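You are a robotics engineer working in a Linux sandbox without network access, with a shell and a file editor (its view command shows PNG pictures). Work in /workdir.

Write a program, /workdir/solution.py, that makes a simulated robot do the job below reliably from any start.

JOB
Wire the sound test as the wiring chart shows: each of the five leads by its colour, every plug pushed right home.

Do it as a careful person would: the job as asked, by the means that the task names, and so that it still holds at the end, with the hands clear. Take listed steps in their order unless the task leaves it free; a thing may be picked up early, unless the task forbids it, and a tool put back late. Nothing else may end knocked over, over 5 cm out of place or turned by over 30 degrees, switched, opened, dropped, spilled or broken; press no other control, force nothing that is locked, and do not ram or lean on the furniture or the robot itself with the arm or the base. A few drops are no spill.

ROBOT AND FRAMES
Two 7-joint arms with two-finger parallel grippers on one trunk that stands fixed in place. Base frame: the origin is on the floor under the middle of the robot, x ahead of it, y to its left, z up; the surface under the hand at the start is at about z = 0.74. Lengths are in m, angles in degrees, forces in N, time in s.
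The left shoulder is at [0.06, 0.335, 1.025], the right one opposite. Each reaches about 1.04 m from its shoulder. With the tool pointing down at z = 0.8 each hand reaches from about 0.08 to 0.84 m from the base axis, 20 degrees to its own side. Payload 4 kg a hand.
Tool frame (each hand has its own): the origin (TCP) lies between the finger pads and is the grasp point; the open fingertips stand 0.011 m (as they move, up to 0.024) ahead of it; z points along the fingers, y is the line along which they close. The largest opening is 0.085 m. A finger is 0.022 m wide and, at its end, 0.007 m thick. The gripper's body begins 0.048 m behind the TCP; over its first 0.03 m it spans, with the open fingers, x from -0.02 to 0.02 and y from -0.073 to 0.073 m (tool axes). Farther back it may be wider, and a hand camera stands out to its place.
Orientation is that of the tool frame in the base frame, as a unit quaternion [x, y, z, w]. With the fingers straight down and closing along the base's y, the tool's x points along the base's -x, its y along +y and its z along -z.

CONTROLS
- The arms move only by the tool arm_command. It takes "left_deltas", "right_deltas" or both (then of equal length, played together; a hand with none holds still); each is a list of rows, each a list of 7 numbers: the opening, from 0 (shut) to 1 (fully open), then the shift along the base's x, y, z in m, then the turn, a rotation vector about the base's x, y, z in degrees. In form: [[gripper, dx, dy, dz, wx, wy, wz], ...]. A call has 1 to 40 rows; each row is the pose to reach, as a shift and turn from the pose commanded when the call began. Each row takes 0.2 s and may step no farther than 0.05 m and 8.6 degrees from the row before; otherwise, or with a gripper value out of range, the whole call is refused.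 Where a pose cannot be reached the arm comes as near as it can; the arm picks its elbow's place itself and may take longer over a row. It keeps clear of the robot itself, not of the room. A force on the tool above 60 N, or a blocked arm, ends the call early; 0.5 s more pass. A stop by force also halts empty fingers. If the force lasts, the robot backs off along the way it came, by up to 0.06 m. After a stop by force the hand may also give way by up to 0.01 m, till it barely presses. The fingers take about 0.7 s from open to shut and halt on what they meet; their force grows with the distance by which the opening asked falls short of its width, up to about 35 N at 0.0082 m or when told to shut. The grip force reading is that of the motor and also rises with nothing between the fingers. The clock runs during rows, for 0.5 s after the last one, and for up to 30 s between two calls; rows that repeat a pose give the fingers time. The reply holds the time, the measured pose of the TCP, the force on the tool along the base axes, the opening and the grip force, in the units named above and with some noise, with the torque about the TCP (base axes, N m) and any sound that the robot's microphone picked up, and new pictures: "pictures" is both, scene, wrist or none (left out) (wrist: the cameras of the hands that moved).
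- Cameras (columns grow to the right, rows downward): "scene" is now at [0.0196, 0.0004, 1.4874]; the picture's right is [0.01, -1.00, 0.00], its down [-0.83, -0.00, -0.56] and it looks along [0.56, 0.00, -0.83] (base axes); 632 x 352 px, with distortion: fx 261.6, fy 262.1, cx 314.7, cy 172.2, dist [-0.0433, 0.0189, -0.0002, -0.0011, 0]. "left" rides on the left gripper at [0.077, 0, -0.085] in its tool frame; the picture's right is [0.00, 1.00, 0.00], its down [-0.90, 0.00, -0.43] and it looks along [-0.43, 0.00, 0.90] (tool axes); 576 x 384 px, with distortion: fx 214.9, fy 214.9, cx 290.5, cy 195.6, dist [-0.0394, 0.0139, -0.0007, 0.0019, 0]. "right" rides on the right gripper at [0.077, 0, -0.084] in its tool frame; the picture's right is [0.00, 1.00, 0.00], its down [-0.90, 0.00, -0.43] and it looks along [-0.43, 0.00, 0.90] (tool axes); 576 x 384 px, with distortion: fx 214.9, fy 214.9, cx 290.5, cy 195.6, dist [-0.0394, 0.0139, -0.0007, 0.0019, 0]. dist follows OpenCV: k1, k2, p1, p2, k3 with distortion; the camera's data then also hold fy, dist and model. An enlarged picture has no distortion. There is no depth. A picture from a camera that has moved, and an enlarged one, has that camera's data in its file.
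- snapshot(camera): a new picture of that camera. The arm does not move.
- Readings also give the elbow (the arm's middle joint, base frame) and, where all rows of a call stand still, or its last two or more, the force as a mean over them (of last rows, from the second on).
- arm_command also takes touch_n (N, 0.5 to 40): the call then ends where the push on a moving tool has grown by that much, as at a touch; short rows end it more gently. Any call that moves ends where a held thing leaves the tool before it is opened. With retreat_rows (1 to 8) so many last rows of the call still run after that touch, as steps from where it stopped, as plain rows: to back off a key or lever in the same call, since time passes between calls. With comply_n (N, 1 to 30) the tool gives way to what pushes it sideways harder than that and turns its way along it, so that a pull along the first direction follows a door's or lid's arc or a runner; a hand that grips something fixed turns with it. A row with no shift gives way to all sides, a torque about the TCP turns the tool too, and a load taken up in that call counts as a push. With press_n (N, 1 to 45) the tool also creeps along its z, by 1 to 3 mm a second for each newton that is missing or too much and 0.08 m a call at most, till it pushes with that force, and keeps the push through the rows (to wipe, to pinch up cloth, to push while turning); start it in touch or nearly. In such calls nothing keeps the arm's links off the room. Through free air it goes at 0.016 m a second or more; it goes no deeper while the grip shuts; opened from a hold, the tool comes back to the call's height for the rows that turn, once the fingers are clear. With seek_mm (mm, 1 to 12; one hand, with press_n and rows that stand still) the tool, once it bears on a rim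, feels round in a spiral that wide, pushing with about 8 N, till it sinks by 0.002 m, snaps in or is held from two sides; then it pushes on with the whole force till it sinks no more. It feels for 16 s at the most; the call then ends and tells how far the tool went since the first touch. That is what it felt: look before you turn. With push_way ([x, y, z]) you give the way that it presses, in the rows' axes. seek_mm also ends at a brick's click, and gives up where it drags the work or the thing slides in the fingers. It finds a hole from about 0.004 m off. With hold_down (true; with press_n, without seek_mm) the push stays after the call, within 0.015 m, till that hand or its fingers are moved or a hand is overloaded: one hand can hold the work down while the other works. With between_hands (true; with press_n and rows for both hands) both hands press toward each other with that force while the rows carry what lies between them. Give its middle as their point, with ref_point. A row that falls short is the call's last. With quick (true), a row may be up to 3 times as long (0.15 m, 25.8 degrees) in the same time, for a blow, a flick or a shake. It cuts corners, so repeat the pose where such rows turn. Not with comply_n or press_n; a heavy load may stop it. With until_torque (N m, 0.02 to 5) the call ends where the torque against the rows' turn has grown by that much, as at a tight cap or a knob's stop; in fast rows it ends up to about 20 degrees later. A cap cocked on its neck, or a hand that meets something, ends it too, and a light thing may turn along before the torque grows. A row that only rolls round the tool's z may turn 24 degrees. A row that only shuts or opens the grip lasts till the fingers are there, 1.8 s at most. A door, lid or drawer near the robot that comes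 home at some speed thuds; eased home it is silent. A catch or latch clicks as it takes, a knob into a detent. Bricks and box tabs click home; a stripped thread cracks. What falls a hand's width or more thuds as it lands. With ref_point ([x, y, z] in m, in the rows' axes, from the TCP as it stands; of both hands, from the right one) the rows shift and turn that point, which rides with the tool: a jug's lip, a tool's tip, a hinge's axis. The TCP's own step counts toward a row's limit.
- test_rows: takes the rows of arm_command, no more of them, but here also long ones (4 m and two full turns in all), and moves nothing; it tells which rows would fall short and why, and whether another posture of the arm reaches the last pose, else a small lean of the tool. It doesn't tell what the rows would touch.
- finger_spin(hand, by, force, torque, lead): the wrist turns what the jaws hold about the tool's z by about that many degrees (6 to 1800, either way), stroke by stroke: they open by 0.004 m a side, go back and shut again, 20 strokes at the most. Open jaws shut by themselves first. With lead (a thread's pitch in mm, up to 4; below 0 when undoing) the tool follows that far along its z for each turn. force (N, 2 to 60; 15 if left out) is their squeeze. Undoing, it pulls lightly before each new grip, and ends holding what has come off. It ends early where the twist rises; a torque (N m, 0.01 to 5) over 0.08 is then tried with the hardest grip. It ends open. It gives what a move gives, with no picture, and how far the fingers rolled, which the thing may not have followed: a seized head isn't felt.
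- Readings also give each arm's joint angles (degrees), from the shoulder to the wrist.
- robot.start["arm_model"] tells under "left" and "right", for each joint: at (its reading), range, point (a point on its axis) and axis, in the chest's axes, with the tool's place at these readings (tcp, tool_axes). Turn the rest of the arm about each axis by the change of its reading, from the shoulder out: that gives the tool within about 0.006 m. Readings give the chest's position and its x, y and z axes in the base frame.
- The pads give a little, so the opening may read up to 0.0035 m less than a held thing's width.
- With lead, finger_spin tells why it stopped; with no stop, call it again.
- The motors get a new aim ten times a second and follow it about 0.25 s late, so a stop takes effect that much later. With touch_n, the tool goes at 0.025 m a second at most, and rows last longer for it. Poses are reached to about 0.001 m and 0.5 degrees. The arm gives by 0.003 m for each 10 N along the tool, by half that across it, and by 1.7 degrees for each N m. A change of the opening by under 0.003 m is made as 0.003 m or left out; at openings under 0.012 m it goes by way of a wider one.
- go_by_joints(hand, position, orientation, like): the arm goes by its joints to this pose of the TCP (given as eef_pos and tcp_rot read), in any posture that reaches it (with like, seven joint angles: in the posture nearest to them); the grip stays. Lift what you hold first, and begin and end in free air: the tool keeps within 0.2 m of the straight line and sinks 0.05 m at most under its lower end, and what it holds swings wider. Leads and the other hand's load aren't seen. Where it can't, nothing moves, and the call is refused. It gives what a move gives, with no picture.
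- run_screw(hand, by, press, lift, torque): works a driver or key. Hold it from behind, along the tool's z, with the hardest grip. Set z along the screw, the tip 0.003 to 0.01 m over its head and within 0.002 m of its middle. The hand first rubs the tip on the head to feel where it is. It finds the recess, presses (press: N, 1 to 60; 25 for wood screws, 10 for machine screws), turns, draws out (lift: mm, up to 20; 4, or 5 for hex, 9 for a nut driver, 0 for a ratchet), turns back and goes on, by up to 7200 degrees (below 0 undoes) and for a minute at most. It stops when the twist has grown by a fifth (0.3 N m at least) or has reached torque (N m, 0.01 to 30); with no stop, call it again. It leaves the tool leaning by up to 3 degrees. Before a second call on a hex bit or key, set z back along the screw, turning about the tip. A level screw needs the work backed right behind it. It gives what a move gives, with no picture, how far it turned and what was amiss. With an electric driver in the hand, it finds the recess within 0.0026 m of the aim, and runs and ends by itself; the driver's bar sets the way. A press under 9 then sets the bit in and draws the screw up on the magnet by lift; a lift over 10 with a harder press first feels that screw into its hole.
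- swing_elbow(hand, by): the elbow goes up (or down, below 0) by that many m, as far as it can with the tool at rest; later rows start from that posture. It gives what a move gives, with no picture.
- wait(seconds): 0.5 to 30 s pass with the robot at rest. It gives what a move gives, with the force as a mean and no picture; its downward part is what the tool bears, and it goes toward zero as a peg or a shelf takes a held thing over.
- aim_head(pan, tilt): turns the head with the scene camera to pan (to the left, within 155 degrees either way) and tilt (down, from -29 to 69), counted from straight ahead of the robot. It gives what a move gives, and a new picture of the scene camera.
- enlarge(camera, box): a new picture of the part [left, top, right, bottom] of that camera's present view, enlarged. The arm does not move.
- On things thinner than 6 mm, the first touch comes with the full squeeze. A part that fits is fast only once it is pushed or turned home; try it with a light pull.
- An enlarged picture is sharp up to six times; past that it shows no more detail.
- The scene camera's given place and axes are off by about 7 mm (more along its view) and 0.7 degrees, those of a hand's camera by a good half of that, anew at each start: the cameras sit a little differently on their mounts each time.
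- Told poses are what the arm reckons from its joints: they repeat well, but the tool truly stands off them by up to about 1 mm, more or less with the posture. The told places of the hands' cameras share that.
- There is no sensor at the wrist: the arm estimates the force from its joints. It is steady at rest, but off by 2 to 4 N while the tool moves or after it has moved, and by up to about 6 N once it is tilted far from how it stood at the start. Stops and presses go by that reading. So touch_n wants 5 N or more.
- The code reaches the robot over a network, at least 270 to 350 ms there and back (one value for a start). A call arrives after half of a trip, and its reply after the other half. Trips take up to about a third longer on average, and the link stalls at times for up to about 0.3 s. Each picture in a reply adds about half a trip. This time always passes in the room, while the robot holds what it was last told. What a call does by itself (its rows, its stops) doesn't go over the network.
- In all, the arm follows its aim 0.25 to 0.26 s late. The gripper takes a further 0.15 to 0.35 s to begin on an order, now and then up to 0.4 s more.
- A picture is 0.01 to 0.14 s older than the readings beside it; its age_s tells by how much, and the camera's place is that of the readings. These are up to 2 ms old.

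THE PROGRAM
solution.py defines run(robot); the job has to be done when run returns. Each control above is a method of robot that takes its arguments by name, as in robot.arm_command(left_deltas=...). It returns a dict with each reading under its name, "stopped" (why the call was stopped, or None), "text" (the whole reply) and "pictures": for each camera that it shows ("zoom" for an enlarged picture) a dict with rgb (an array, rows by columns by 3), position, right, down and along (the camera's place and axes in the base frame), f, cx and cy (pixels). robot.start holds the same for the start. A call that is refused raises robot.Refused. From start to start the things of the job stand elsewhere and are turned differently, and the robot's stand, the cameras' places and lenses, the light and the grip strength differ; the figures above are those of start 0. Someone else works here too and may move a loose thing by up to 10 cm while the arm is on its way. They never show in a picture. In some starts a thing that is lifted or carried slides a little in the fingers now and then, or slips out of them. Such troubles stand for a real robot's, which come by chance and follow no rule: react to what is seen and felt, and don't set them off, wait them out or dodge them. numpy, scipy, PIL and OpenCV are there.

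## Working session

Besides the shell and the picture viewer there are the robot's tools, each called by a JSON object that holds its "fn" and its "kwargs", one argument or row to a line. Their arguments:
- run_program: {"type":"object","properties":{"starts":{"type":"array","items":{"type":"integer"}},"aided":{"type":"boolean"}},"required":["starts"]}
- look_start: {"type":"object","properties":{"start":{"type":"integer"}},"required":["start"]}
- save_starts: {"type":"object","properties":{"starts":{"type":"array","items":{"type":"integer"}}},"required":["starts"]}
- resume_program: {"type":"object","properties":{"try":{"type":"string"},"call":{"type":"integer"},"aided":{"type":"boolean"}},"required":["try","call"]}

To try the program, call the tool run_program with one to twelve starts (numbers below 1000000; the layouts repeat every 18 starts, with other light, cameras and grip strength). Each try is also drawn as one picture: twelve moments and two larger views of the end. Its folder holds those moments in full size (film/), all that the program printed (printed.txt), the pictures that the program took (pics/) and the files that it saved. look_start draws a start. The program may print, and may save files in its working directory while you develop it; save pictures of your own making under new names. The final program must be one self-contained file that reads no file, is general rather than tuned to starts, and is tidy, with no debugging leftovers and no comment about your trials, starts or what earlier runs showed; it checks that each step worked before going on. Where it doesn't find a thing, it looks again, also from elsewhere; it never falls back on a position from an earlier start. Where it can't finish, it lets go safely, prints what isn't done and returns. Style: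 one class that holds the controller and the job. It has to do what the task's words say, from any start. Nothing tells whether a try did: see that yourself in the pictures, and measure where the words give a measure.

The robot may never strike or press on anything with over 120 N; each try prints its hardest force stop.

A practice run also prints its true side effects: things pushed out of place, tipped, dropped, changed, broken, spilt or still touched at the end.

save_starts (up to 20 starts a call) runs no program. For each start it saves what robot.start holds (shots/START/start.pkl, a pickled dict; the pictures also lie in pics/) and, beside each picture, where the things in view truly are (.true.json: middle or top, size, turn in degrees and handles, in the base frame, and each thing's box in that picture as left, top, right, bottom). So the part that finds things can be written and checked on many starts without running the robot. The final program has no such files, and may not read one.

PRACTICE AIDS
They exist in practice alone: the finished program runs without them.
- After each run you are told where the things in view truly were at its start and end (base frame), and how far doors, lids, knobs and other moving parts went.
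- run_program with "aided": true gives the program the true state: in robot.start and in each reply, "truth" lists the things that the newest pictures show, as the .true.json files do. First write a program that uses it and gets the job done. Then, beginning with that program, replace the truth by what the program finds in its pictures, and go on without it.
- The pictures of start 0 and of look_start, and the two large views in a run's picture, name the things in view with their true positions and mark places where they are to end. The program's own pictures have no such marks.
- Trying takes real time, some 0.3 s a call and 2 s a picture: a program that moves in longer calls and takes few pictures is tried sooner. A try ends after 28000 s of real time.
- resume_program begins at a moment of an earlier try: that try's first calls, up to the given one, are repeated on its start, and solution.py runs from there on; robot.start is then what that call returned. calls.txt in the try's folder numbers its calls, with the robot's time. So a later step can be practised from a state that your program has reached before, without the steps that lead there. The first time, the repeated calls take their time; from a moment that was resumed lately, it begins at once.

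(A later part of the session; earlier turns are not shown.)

View /workdir/tmp/m.png

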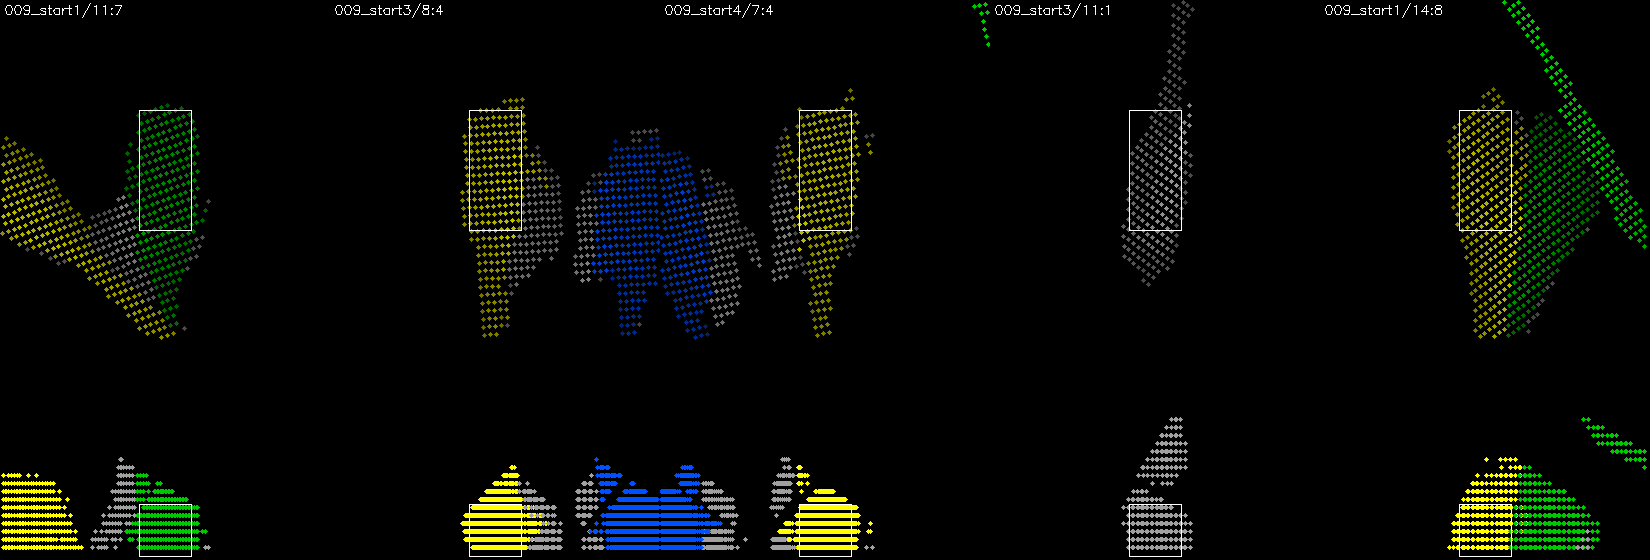

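```bash
cd /workdir && wc -l src/*.py && cat src/a_head.py
```

```text
  564 src/a_head.py
  362 src/b_job.py
   44 src/y_dev.py
    7 src/y_exp1.py
   21 src/z_dev.py
  998 total
"""Wire the sound test: read the chart, then seat each plug in its socket."""
import itertools
from types import SimpleNamespace

import cv2
import numpy as np
from scipy.ndimage import find_objects, gaussian_filter1d, label, map_coordinates
from scipy.optimize import least_squares
from scipy.spatial.transform import Rotation

UP = np.array([0.0, 0.0, 1.0])
HANDS = ("left", "right")
SIDE = {"left": 1, "right": -1}

# The bench and the instruments (m).
BENCH = 0.74
SOCKET_HEIGHT = 0.04
SOCKET_RADIUS = 0.009
SOCKET_ROW = 0.2422 - np.cumsum([0, 0.05, 0.075, 0.05, 0.05, 0.05, 0.072, 0.05, 0.05, 0.083])

# A plug: half its body's length and width, its boot and its pin (m).
HALF_LENGTH = 0.015
HALF_WIDTH = 0.0065
CORNER = 0.0025
BOOT_LENGTH = 0.010
BOOT_RADII = (0.0045, 0.0031)
CORD_RADIUS = 0.002
PIN = {"red": 0.016, "black": 0.016, "yellow": 0.014, "blue": 0.014, "green": 0.014}

# A plug from above, as (places along it, places across it, weight): what it fills counts for it, the rest against.
PLUG_PATTERN = (((-0.012, -0.006, 0, 0.006, 0.012), (-0.0048, 0.0048), 0.6),
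                ((-0.012, -0.006, 0, 0.006, 0.013), (0,), 0.15),
                ((-0.018, -0.022, -0.026, -0.031, -0.036), (0,), 0.25),
                ((-0.012, -0.004, 0.004, 0.012), (-0.01, 0.01), -0.25),
                ((0.0195,), (-0.005, 0.005), -0.1),
                ((0.021, 0.026, 0.031), (-0.002, 0.002), -0.3),
                ((-0.021, -0.027), (-0.0075, 0.0075), -0.15))

# The leads' colours as (log red/green, log blue/green) against a grey ground.
CHROMA = {"red": (1.15, -0.1), "yellow": (0.24, -1.35), "green": (-0.85, -0.6), "blue": (-0.42, 0.5)}
COLOURS = tuple(PIN)

# The gripper: how far its shut fingertips reach past the TCP, half a finger's width and its thickness (m).
FINGERTIP = 0.024
FINGER_HALF = 0.011
FINGER_THICK = 0.0073
FULL_OPENING = 0.085

GRASP_PITCH = 10.0
GRASP_GAP = 0.026

# Heights for the empty hand's TCP and for a carried plug, and how far beside a cord's way a plug is still free (m).
TRAVEL_HEIGHT = 0.88
CARRY_HEIGHT = BENCH + SOCKET_HEIGHT + 0.028
LANE_MARGIN = 0.022

# Where a hand looks at the sockets from: yaw, pitch, distance, height, and the aim's offset to the hand's own side.
LOOKS_AT_SOCKETS = ((0, 15, 0.10, 0.12, 0.17), (0, 15, 0.06, 0.075, 0.17), (35, 20, 0.11, 0.09, 0.13),
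                    (-35, 5, 0.11, 0.09, 0.05), (0, 25, 0.08, 0.09, 0.0))


# ---------------------------------------------------------------- geometry

def turn(axes, *degrees):
    return Rotation.from_euler(axes, degrees if len(degrees) > 1 else degrees[0], degrees=True).as_matrix()


def heading(yaw):
    return np.array([np.cos(np.radians(yaw)), np.sin(np.radians(yaw)), 0.0])


def yaw_of(vector):
    return float(np.degrees(np.arctan2(vector[1], vector[0])))


def wrap(degrees):
    return (degrees + 180) % 360 - 180


def unit(vectors):
    return vectors / np.linalg.norm(vectors, axis=-1, keepdims=True)


def tool_axes(yaw, pitch):
    """The tool pointing down and leaning by pitch toward the heading yaw, its camera behind it."""
    return turn("ZY", yaw, -pitch) @ np.diag([-1.0, 1.0, -1.0])


# ---------------------------------------------------------------- cameras

def make_view(picture):
    u, _, vt = np.linalg.svd(np.array([picture["right"], picture["down"], picture["along"]], float))
    return SimpleNamespace(
        rgb=np.asarray(picture["rgb"]), origin=np.array(picture["position"], float), axes=u @ vt,
        focal=np.array([picture["f"], picture.get("fy", picture["f"])], float),
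        centre=np.array([picture["cx"], picture["cy"]], float),
        dist=np.array(picture.get("dist", np.zeros(5)), float))


def remounted(view, mount):
    """The view with its camera shifted by mount[:3] and turned by mount[3:], both in its own axes."""
    return SimpleNamespace(**{**vars(view), "origin": view.origin + view.axes.T @ mount[:3],
                              "axes": Rotation.from_rotvec(mount[3:]).as_matrix() @ view.axes})


def project(view, points):
    q = (np.asarray(points, float) - view.origin) @ view.axes.T
    depth = np.maximum(q[..., 2], 1e-3)
    x, y = np.clip(q[..., 0] / depth, -2.5, 2.5), np.clip(q[..., 1] / depth, -2.5, 2.5)
    k1, k2, p1, p2, k3 = view.dist
    r2 = x * x + y * y
    k = 1 + r2 * (k1 + r2 * (k2 + r2 * k3))
    u = x * k + 2 * p1 * x * y + p2 * (r2 + 2 * x * x)
    v = y * k + p1 * (r2 + 2 * y * y) + 2 * p2 * x * y
    return np.stack([u, v], -1) * view.focal + view.centre


def in_picture(view, points):
    uv = project(view, points)
    return ((uv >= 0) & (uv <= np.array(view.rgb.shape[1::-1]) - 1)).all(-1)


def sample(view, image, points, outside=0.0):
    """The values of a one-channel image of this view where the points appear."""
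    uv = project(view, points)
    return map_coordinates(image, [uv[..., 1], uv[..., 0]], order=1, cval=outside, output=np.float32)


def grid(origin, first, second, first_steps, second_steps):
    return origin + np.multiply.outer(first_steps, first)[:, None] + np.multiply.outer(second_steps, second)[None]


# ---------------------------------------------------------------- colours

def add_colour_maps(view, ground):
    """Give the view a map from 0 to 1 for each colour, judged against the grey at the points ground."""
    logs = np.log(cv2.GaussianBlur(view.rgb.astype(np.float32), (0, 0), 0.7) + 6)
    ground = ground.reshape(-1, 3)
    size = int(0.03 * view.focal[0] / ((ground - view.origin) @ view.axes[2]).min()) | 1
    ground = ground[in_picture(view, ground)]
    greys = np.stack([sample(view, logs[..., k], ground) for k in range(3)], -1) if len(ground) else logs.reshape(-1, 3)
    brightness = greys.mean(1)
    logs -= np.median(greys[brightness >= np.percentile(brightness, 35)], 0)
    a, b = logs[..., 0] - logs[..., 1], logs[..., 2] - logs[..., 1]
    view.maps = {}
    for colour, (ca, cb) in CHROMA.items():
        along, across = (a * ca + b * cb) / (ca * ca + cb * cb), np.abs(a * cb - b * ca) / (ca * ca + cb * cb)
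        view.maps[colour] = np.clip((along - np.clip(2 * across - 0.6 * along, 0, None) - 0.15) / 0.6, 0, 1)
    light = logs.max(2)
    ground_light = cv2.morphologyEx(np.minimum(light, 0.1), cv2.MORPH_CLOSE, np.ones((size, size), np.uint8))
    dark = np.clip((ground_light - light - 0.3) / 0.4, 0, 1)
    view.maps["black"] = dark * np.clip((0.45 - np.hypot(a, b)) / 0.2, 0, 1)
    view.light = light
    return view


def filled(views, points):
    """For each colour, from 0 to 1, how surely three views show it at the points; in one, another may hide it."""
    shown = np.array([[sample(view, view.maps[colour], points, 1.0) for colour in COLOURS] for view in views])
    return np.minimum(np.median(shown, 0), shown.max(1).min(0)) * (sum(in_picture(v, points) for v in views) > 1)


def carve(views, layers):
    """The points of the layers that leads fill, and the index of the colour of each."""
    anything = [np.max(list(view.maps.values()), 0) for view in views]
    kept = []
    for points in layers:
        points = points.reshape(-1, 3)
        for view, image in zip(views, anything):
            points = points[sample(view, image, points, 1.0) > 0.4]
        kept.append(points)
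    points = np.vstack(kept)
    shares = filled(views, points)
    sure = shares.max(0) > 0.4
    points, colours = points[sure], shares.argmax(0)[sure]
    # Lines of sight to different cords also cross in thin air: a raised point counts only if a view needs it.
    needed = points[:, 2] < BENCH + 0.02
    for view in views:
        inside = in_picture(view, points)
        u, v = project(view, points[inside]).round().astype(int).T
        lowest = np.full(view.rgb.shape[:2], np.inf, np.float32)
        np.minimum.at(lowest, (v, u), points[inside, 2])
        needed[inside] |= cv2.erode(lowest, np.ones((5, 5), np.uint8))[v, u] > points[inside, 2] - 0.016
    points, colours = points[needed], colours[needed]
    if len(points):
        cells = tuple(((points - points.min(0)) / 0.004).astype(int).T)
        space = np.zeros(np.max(cells, 1) + 1, bool)
        space[cells] = True
        pieces = label(space, np.ones((3, 3, 3)))[0]
        long = np.array([max(side.stop - side.start for side in box) > 10 for box in find_objects(pieces)])
        points, colours = points[long[pieces[cells] - 1]], colours[long[pieces[cells] - 1]]
    return points, colours


# ---------------------------------------------------------------- sockets and chart

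def row_points(x, y, yaw):
    return np.array([x, y, BENCH + SOCKET_HEIGHT]) + np.outer(SOCKET_ROW, heading(yaw + 90))


def find_socket_row(view):
    """Search for the ten dark discs; gives (x, y, yaw) of their row, or None."""
    step = 0.002
    xs, ys = np.arange(0.38, 0.9, step), np.arange(-0.64, 0.64, step)
    points = grid(UP * (BENCH + SOCKET_HEIGHT), heading(0), heading(90), xs, ys)
    green = cv2.GaussianBlur(np.log(view.rgb[..., 1].astype(np.float32) + 8), (0, 0), 0.6)
    inner = np.mean([sample(view, green, points + [0, 0.005 * np.cos(a), 0.005 * np.sin(a)], 9.0)
                     for a in np.arange(6) * np.pi / 3], 0)
    outer = np.min([sample(view, green, points + [0, 0.015 * np.cos(a), -0.017 * np.sin(a)])
                    for a in np.arange(5) * np.pi / 4], 0)
    contrast = np.clip(outer - inner, -0.2, 0.5)
    best, row = 0.27, None
    for yaw in np.arange(-25, 25.1, 0.5):
        shifts = np.outer(SOCKET_ROW, heading(yaw + 90)) / step
        score = np.mean([cv2.warpAffine(contrast, np.float32([[1, 0, -dy], [0, 1, -dx]]), contrast.shape[::-1],
                                        borderValue=-0.2) for dx, dy, _ in shifts], 0)
        i, j = np.unravel_index(score.argmax(), score.shape)
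        if score[i, j] > best:
            best, row = score[i, j], (xs[i], ys[j], yaw)
    return row


def find_disc(view, guess, left, search):
    """The middle of the socket disc near guess, as a point in the upright plane through guess, or None."""
    if not in_picture(view, grid(guess, left, UP, [-0.012, 0.012], [-0.012, 0.012])).all():
        return None
    step = 0.0004
    half, reach = int((search + 0.015) / step), int(0.0125 / step)
    steps = np.arange(-half, half + 1) * step
    patch = sample(view, view.rgb[..., 1], grid(guess, UP, left, steps, steps))
    radius = np.hypot(*np.mgrid[-reach:reach + 1, -reach:reach + 1]) * step
    match = cv2.matchTemplate(np.log(patch + 8), np.float32(radius > SOCKET_RADIUS), cv2.TM_CCOEFF_NORMED,
                              mask=np.float32((radius > 0.004) & (radius < 0.0125)))
    _, likeness, _, corner = cv2.minMaxLoc(np.nan_to_num(match, posinf=0, neginf=0))
    middle = np.array(corner, float) + reach
    angles = np.arange(60) * np.pi / 30
    spokes = np.c_[np.cos(angles), np.sin(angles)]
    radii = np.arange(SOCKET_RADIUS - 0.0028, SOCKET_RADIUS + 0.0029, 0.0001) / step
    design = np.c_[np.ones(60), spokes]
    for _ in range(2):
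        at = middle + spokes[:, None] * radii[:, None]
        slope = gaussian_filter1d(map_coordinates(patch, [at[..., 1], at[..., 0]], order=1, mode="nearest"),
                                  4, axis=1, order=1, mode="nearest")
        peak = np.clip(slope - 0.5 * slope.max(1, keepdims=True), 0, None) ** 2
        edge = (peak * radii).sum(1) / (peak.sum(1) + 1e-9)
        weight = np.ones(60)
        for _ in range(8):
            circle = np.linalg.lstsq(design * weight[:, None], edge * weight, rcond=None)[0]
            miss = (edge - design @ circle) * step
            weight = 1 / (1 + (miss / 0.0003) ** 2)
        middle += circle[1:]
    if likeness < 0.75 or (np.abs(miss) < 0.0005).mean() < 0.7:
        return None
    return guess + (middle - half) @ np.array([left, UP]) * step


def fit_mount(views, row, row_known=False):
    """Fit how a camera sits on its mount, and the sockets' places, to the discs in its views.

    Gives the mount, the sockets, how often each was seen and the mean miss (m); or None.
    """
    mount, sockets, left = np.zeros(6), row_points(*row), heading(row[2] + 90)
    origins, axes = np.array([v.origin for v in views]), np.array([v.axes for v in views])
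    unknowns = np.zeros(40)
    row_spread = np.array([0.0003, 0.0003, 0.0003, 0.05] if row_known else [0.03, 0.03, 0.005, 3.0])
    spread = np.r_[[0.006] * 3, [0.009] * 3, row_spread, [0.0002 if row_known else 0.001] * 30]
< truncated lines 293-302 >
...wn or np.linalg.norm(socket - view.origin) < 0.34:
                    disc = find_disc(view, socket, left, search)
                    if disc is not None:
                        seen.append((k, i, view.axes @ unit(disc - view.origin)))
        if len(seen) < 6:
            return None
        ks, which, rays = (np.array(column) for column in zip(*seen))

        def misses(values):
            q = np.einsum("nij,nj->ni", axes[ks], places(values)[which] - origins[ks]) - values[:3]
            return np.cross(Rotation.from_rotvec(values[3:6]).apply(q), rays)

        def costs(scaled):
            miss = misses(scaled * spread) / 0.0003
            return np.r_[(miss / (1 + (miss ** 2).sum(1, keepdims=True)) ** 0.25).ravel(), scaled]

        unknowns = least_squares(costs, unknowns / spread).x * spread
        mount, sockets = unknowns[:6], places(unknowns)
    return mount, sockets, np.bincount(which, minlength=10), np.linalg.norm(misses(unknowns), axis=1).mean()


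def read_chart(view):
    """The colours of the chart's ten dots from left to right, or None."""
    logs = np.log(cv2.GaussianBlur(view.rgb.astype(np.float32), (0, 0), 0.8) + 6)
    paper = logs.reshape(-1, 3)[logs.min(2).ravel() >= np.percentile(logs.min(2), 85)]
    logs -= np.median(paper, 0)
    scale = view.focal[0] / 1000
    ink = cv2.morphologyEx(logs.min(2), cv2.MORPH_BLACKHAT, np.ones((int(25 * scale) | 1,) * 2, np.uint8))
    disc = cv2.getStructuringElement(cv2.MORPH_ELLIPSE, (int(9 * scale) | 1,) * 2)
    _, _, stats, middles = cv2.connectedComponentsWithStats(cv2.morphologyEx(np.uint8(ink > 0.4), cv2.MORPH_OPEN, disc))
    dots = middles[1:][stats[1:, 2:4].max(1) < 26 * scale]
    dots = dots[np.argsort(dots[:, 0])]
    for first, last in itertools.combinations(range(len(dots)), 2):
        span = dots[last] - dots[first]
        between = dots[first:last + 1]
        line = between[np.abs((between - dots[first]) @ unit(np.array([-span[1], span[0]]))) < 4 * scale]
        if len(line) != 10 or np.diff(line[:, 0]).max() > 3 * np.diff(line[:, 0]).min():
            continue
        chart = []
        for u, v in line.round().astype(int):
            red, green, blue = logs[v - 1:v + 2, u - 1:u + 2].mean((0, 1))
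            chroma = np.array([red - green, blue - green])
            if np.linalg.norm(chroma) < 0.3:
                chart.append("black")
            else:
                chart.append(max(CHROMA, key=lambda colour: unit(np.array(CHROMA[colour])) @ chroma))
        if all(chart.count(colour) == 2 for colour in COLOURS):
            return chart
    return None


# ---------------------------------------------------------------- plugs

def search_plugs(image, points, count):
    """Search one colour's image of a level grid of points for plugs; gives up to count of (likeness, middle, yaw)."""
    to_index = np.linalg.pinv(np.array([points[1, 0] - points[0, 0], points[0, 1] - points[0, 0]]))
    marks = []
    for along, across, weight in PLUG_PATTERN:
        marks += [(x, y, weight / (len(along) * len(across))) for x in along for y in across]
    marks = np.array(marks)
    yaws = np.arange(-180, 180, 4)
    offsets = np.array([np.c_[marks[:, :2], np.zeros(len(marks))] @ turn("z", yaw).T @ to_index for yaw in yaws])
    shifts = np.mgrid[-8:9, -8:9].reshape(2, -1).T
    thick = cv2.blur(image, (9, 9))
    found = []
    for _ in range(count + 4):
        peak = np.unravel_index(thick.argmax(), thick.shape)
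        if thick[peak] < 0.45:
            break
        cells = np.clip(peak + shifts, 0, np.array(image.shape) - 1)
        at = cells[:, None, None] + offsets
        likeness = map_coordinates(image, [at[..., 0], at[..., 1]], order=1) @ marks[:, 2]
        cell, yaw = np.unravel_index(likeness.argmax(), likeness.shape)
        found.append((float(likeness.max()), points[tuple(cells[cell])], float(yaws[yaw])))
        local = (points - found[-1][1]) @ turn("z", yaws[yaw])
        thick[(np.abs(local[..., 0] + 0.003) < 0.024) & (np.abs(local[..., 1]) < 0.009)] = 0
        thick[np.linalg.norm(points - points[peak], axis=2) < 0.005] = 0
    return best_plugs(found, count)


def best_plugs(found, count):
    """The likeliest count of the plugs found, without those that are part of a likelier one."""
    kept = []
    for plug in sorted(found, key=lambda p: -p[0]):
        apart = [(plug[1] - middle) @ turn("z", yaw) for _, middle, yaw in kept]
        if plug[0] > 0.5 and not any(abs(x + 0.008) < 0.03 and abs(y) < 0.01 for x, y, _ in apart):
            kept.append(plug)
    return kept[:count]


def plug_outline(eye):
    """Points on a plug's outline seen from eye and their outward normals, in the plug's own axes.

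    Also gives the part that each belongs to: 0 the body, 1 the boot, 2 the cord.
    """
    look = unit(-eye)
    first = unit(np.cross(look, [1.0, 0.01, 0.0]))
    angles = np.linspace(0, 2 * np.pi, 144, endpoint=False)
    rays = np.outer(np.cos(angles), first) + np.outer(np.sin(angles), np.cross(look, first))
    core = np.array([HALF_LENGTH, HALF_WIDTH, HALF_WIDTH]) - CORNER
    corners = np.array(list(itertools.product((-1, 1), repeat=3))) * core
    balls = (corners[:, None] + CORNER * rays).reshape(-1, 3)
    plane = np.array([first, np.cross(look, first)])

    def flat(points):
        return (points - eye) @ plane.T / ((points - eye) @ look)[:, None]

    hull = balls[cv2.convexHull(np.float32(flat(balls) * 1000), returnPoints=False)[:, 0]]
    hull = np.vstack([hull, hull[:1]])
    run = np.r_[0, np.cumsum(np.linalg.norm(np.diff(hull, axis=0), axis=1))]
    at = np.linspace(0, run[-1], 60, endpoint=False)
    body, ahead, behind = (np.stack([np.interp((at + d) % run[-1], run, hull[:, k]) for k in range(3)], 1)
                           for d in (0, 0.0004, -0.0004))
    normals = unit(np.cross(ahead - behind, body - eye))
    normals *= np.sign((normals * body).sum(1, keepdims=True))
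    back = np.linspace(0.001, BOOT_LENGTH + 0.005, 11)
    radii = np.where(back < BOOT_LENGTH, np.interp(back, [0, BOOT_LENGTH], BOOT_RADII), CORD_RADIUS)
    spine = np.outer(-HALF_LENGTH - back, [1, 0, 0])
    tail = np.vstack([spine + np.outer(radii, first), spine - np.outer(radii, first)])
    beside_body = np.array([cv2.pointPolygonTest(np.float32(flat(hull) * 1000), tuple(map(float, p)), False) < 0
                            for p in flat(tail) * 1000])
    beside_boot = (body[:, 0] > -HALF_LENGTH + CORNER + 1e-4) | (np.abs(body @ first) > BOOT_RADII[0] + 0.0006)
    keep = np.r_[beside_boot, beside_body]
    part = np.r_[np.zeros(len(body), int), np.tile(1 + (back >= BOOT_LENGTH), 2)]
    return (np.vstack([body, tail])[keep], np.vstack([normals, np.repeat([first, -first], len(back), 0)])[keep],
            part[keep])


def fit_plug(views, colour, middle, axes, spread, gripped=False):
    """Fit a plug's outline to the views. spread is how far it may shift along and turn about its axes (m, degrees).

    Gives its middle, its axes and the share of the outline that matches.
    """
    spread = np.array(spread, float)
    scaled = np.zeros(6)

    def pose(values):
        change = values * spread
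        return middle + axes @ change[:3], axes @ Rotation.from_rotvec(change[3:], degrees=True).as_matrix()

    for reach in (0.005, 0.003, 0.002, 0.0012, 0.0012):
        now, frame = pose(scaled)
        edges = []
        for view in views:
            rim, normals, _ = plug_outline(frame.T @ (view.origin - now))
            if gripped:
                free = (rim[:, 0] < CORNER - HALF_LENGTH) | (np.abs(normals[:, 1]) < 0.4)
                rim, normals = rim[free], normals[free]
            points, outward = now + rim @ frame.T, normals @ frame.T
            offsets = np.arange(-reach - 0.0008, reach + 0.00081, 0.0001)
            across = points[:, None] + offsets[:, None] * outward[:, None]
            profile = sample(view, view.maps[colour], across)
            if colour == "black":
                profile = np.clip(profile.max(1, keepdims=True) * 1.5, 0, 1) * -np.exp(sample(view, view.light, across)) * 1.5
            drop = -gaussian_filter1d(profile, 3, axis=1, order=1, mode="nearest")[:, 8:-8]
            offsets = offsets[8:-8]
            top = (drop * np.exp(-0.5 * (offsets / reach) ** 2)).argmax(1)
            strength = drop[np.arange(len(top)), top]
            peak = np.clip(drop - 0.5 * strength[:, None], 0, None) * (np.abs(offsets - offsets[top, None]) < 0.0008)
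            offset = (peak * offsets).sum(1) / (peak.sum(1) + 1e-9)
            edges.append((rim, points + offset[:, None] * outward, outward, np.clip(strength / 0.025, 0, 1)))
        rim, targets, outward, weight = (np.concatenate(column) for column in zip(*edges))

        def misses(values):
            at, frame = pose(values)
            return ((at + rim @ frame.T - targets) * outward).sum(1)

        def costs(values):
            miss = misses(values) / (reach / 5)
            return np.r_[weight * np.sign(miss) * np.sqrt(np.log1p(miss ** 2)), values]

        scaled = least_squares(costs, scaled, max_nfev=30).x
    return (*pose(scaled), float(((np.abs(misses(scaled)) < 0.0006) * weight).mean()))


def fit_held_plug(view, colour, middle, axes):
    """Fit a plug between the fingers, where it may have slid and turned in their plane."""
    fits = []
    for slide in (0.0, -0.006, 0.006):
        fits.append(fit_plug([view], colour, middle + slide * unit(axes[:, 0] + axes[:, 2]), axes,
                             (0.003, 0.0007, 0.002, 0.5, 5, 1.5), gripped=True))
        if fits[-1][2] > 0.8:
            break
    return max(fits, key=lambda fit: fit[2])


# ---------------------------------------------------------------- planning

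def lane_gap(start, bend, places):
    """How far places lie beside the way of a cord that leaves a plug at start and curves toward its lead's bend.

    All are given as (out from the panel, to the left).
    """
    run = places[..., 0] - start[..., 0]
    drift = np.clip((run - 0.04) / 0.18, 0, 1) * (bend[1] - start[..., 1])
    beside = np.abs(places[..., 1] - start[..., 1] - drift / 2) - np.abs(drift) / 2
    return np.maximum(beside, -run - 0.04)


def count_in_turn(covers):
    """How many plugs can be seated one after another, if seating plug i covers plug j where covers[i, j]."""
    waiting = np.ones(len(covers), bool)
    while True:
        ready = waiting & ~covers[:, waiting].any(1)
        if not ready.any():
            return int((~waiting).sum())
        waiting &= ~ready


def choose_step(plugs, cords):
    """The plug to take next, and the place to lay it aside at, or None if it is to be seated.

    A seated plug's cord stands out over the bench, so a plug is seated once no other lies in that lane.
    """

    def gap(plug, places):
        return min(lane_gap(start, bend, places).min() for start, bend in plug.lanes)

    gaps = np.array([[1.0 if other is plug else gap(plug, other.places) for other in plugs] for plug in plugs])
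    merit = np.minimum(gaps.min(1), 0.04) - 0.005 * np.array([plug.failures for plug in plugs])
    if gaps.min(1).max() > LANE_MARGIN:
        return plugs[np.argmax(np.where(gaps.min(1) > LANE_MARGIN, merit, -1))], None
    best, step = 0.0, (plugs[merit.argmax()], None)
    for i, plug in enumerate(plugs):
        for spot, room in free_spots(plug, plugs, cords):
            places = spot + np.array([[-0.02, 0], [0, 0], [0.02, 0]])
            after = gaps.copy()
            after[:, i] = [1.0 if other is plug else gap(other, places) for other in plugs]
            seated = count_in_turn(after <= LANE_MARGIN + 0.003)
            if seated and plug.moves < 2:
                sure = count_in_turn(after <= LANE_MARGIN + 0.01)
                way = spot - plug.places[1]
                score = 3 + seated + 0.3 * sure + 20 * room - 8 * np.linalg.norm(way) - 15 * max(way[0], 0)
                if score > best:
                    best, step = score, (plug, spot)
    return step


def free_spots(plug, plugs, cords):
    """The places where the plug could be laid down clear of the others, each with its room to the sides."""
    spots = np.array(list(itertools.product(np.arange(0.065, 0.14, 0.015), np.arange(-0.35, 0.285, 0.005))))
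    spots = spots[np.linalg.norm(spots - plug.places[1], axis=1) < 0.15]
    room = np.full(len(spots), 0.04)
    for other in plugs:
        if other is not plug:
            room = np.minimum(room, lane_gap(spots[:, None], plug.bend, other.places).min(1) - 0.005)
    foreign = cords[lane_gap(plug.places[1], plug.bend, cords) > 0.012][::3] if plug.free else cords[::3]
    for k, spot in enumerate(spots):
        near = np.abs(foreign[:, 0] - spot[0] + 0.003) < 0.03
        room[k] = np.abs(foreign[near, 1] - spot[1]).min(initial=room[k])
    return [(spot, space) for spot, space in zip(spots, room) if space > LANE_MARGIN]


def plan_grasp(plug, cloud, colours):
    """How to get the fingers down round a plug among the cords."""
    along, across, up = ((cloud - plug.middle) @ turn("z", plug.yaw)).T
    own = (colours == COLOURS.index(plug.colour)) & (np.abs(across) < 0.013) & (up < 0.02)
    shadow = (colours == COLOURS.index("black")) & ((up < 0) | (np.abs(across) < 0.013) & (up < 0.007))
    foreign = ~own & ~shadow
    raised = foreign & (up > 0.001)
    at_tips = along + (up + 0.005) * np.tan(np.radians(GRASP_PITCH))

    def room(chosen, side):
        distances = np.sort(side * across[chosen & (side * across >= 0)])
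        return min(distances[2], 0.03) if len(distances) > 2 else 0.03

    def in_way(shift):
        return np.abs(at_tips - shift) < FINGER_HALF + 0.002

    shift = max((-0.002, -0.006, 0.002), key=lambda s: min(0.02, *(room(raised & in_way(s), side) for side in (1, -1))))
    left, right = (room(raised & in_way(shift), side) for side in (1, -1))
    jaws = np.clip(np.array([left, right]) - FINGER_THICK - 0.003, HALF_WIDTH + 0.0025, GRASP_GAP / 2)
    entry = None
    if min(left, right) < 0.016:
        offsets = sorted(np.arange(-0.04, 0.041, 0.001), key=abs)
        hits = [(np.abs(across[raised & in_way(shift)] - offset) < FINGER_THICK + 0.004).sum() for offset in offsets]
        entry = offsets[np.argmin(np.maximum(hits, 2))]
    flat = foreign & ~raised & in_way(shift) & (across < jaws[0] + FINGER_THICK) & (across > -jaws[1] - FINGER_THICK)
    return SimpleNamespace(
        shift=shift, offset=(jaws[0] - jaws[1]) / 2, gap=jaws.sum(), entry=entry, room=min(left, right),
        tips=0.0048 if flat.sum() > 4 or entry is not None else 0.0015,
        over_pin=(raised & (along > shift) & (along < 0.034) & (np.abs(across) < 0.008)).sum() > 4)


def tcp_over(place, yaw, tips):
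    """Where the TCP is when the fingers, grasping at the place, keep tips clear of the bench."""
    lean = np.radians(GRASP_PITCH)
    height = BENCH + tips + FINGERTIP * np.cos(lean) + FINGER_HALF * np.sin(lean)
    return np.array([*place[:2], height]) - heading(yaw) * (height - BENCH - HALF_WIDTH) * np.tan(lean)
```

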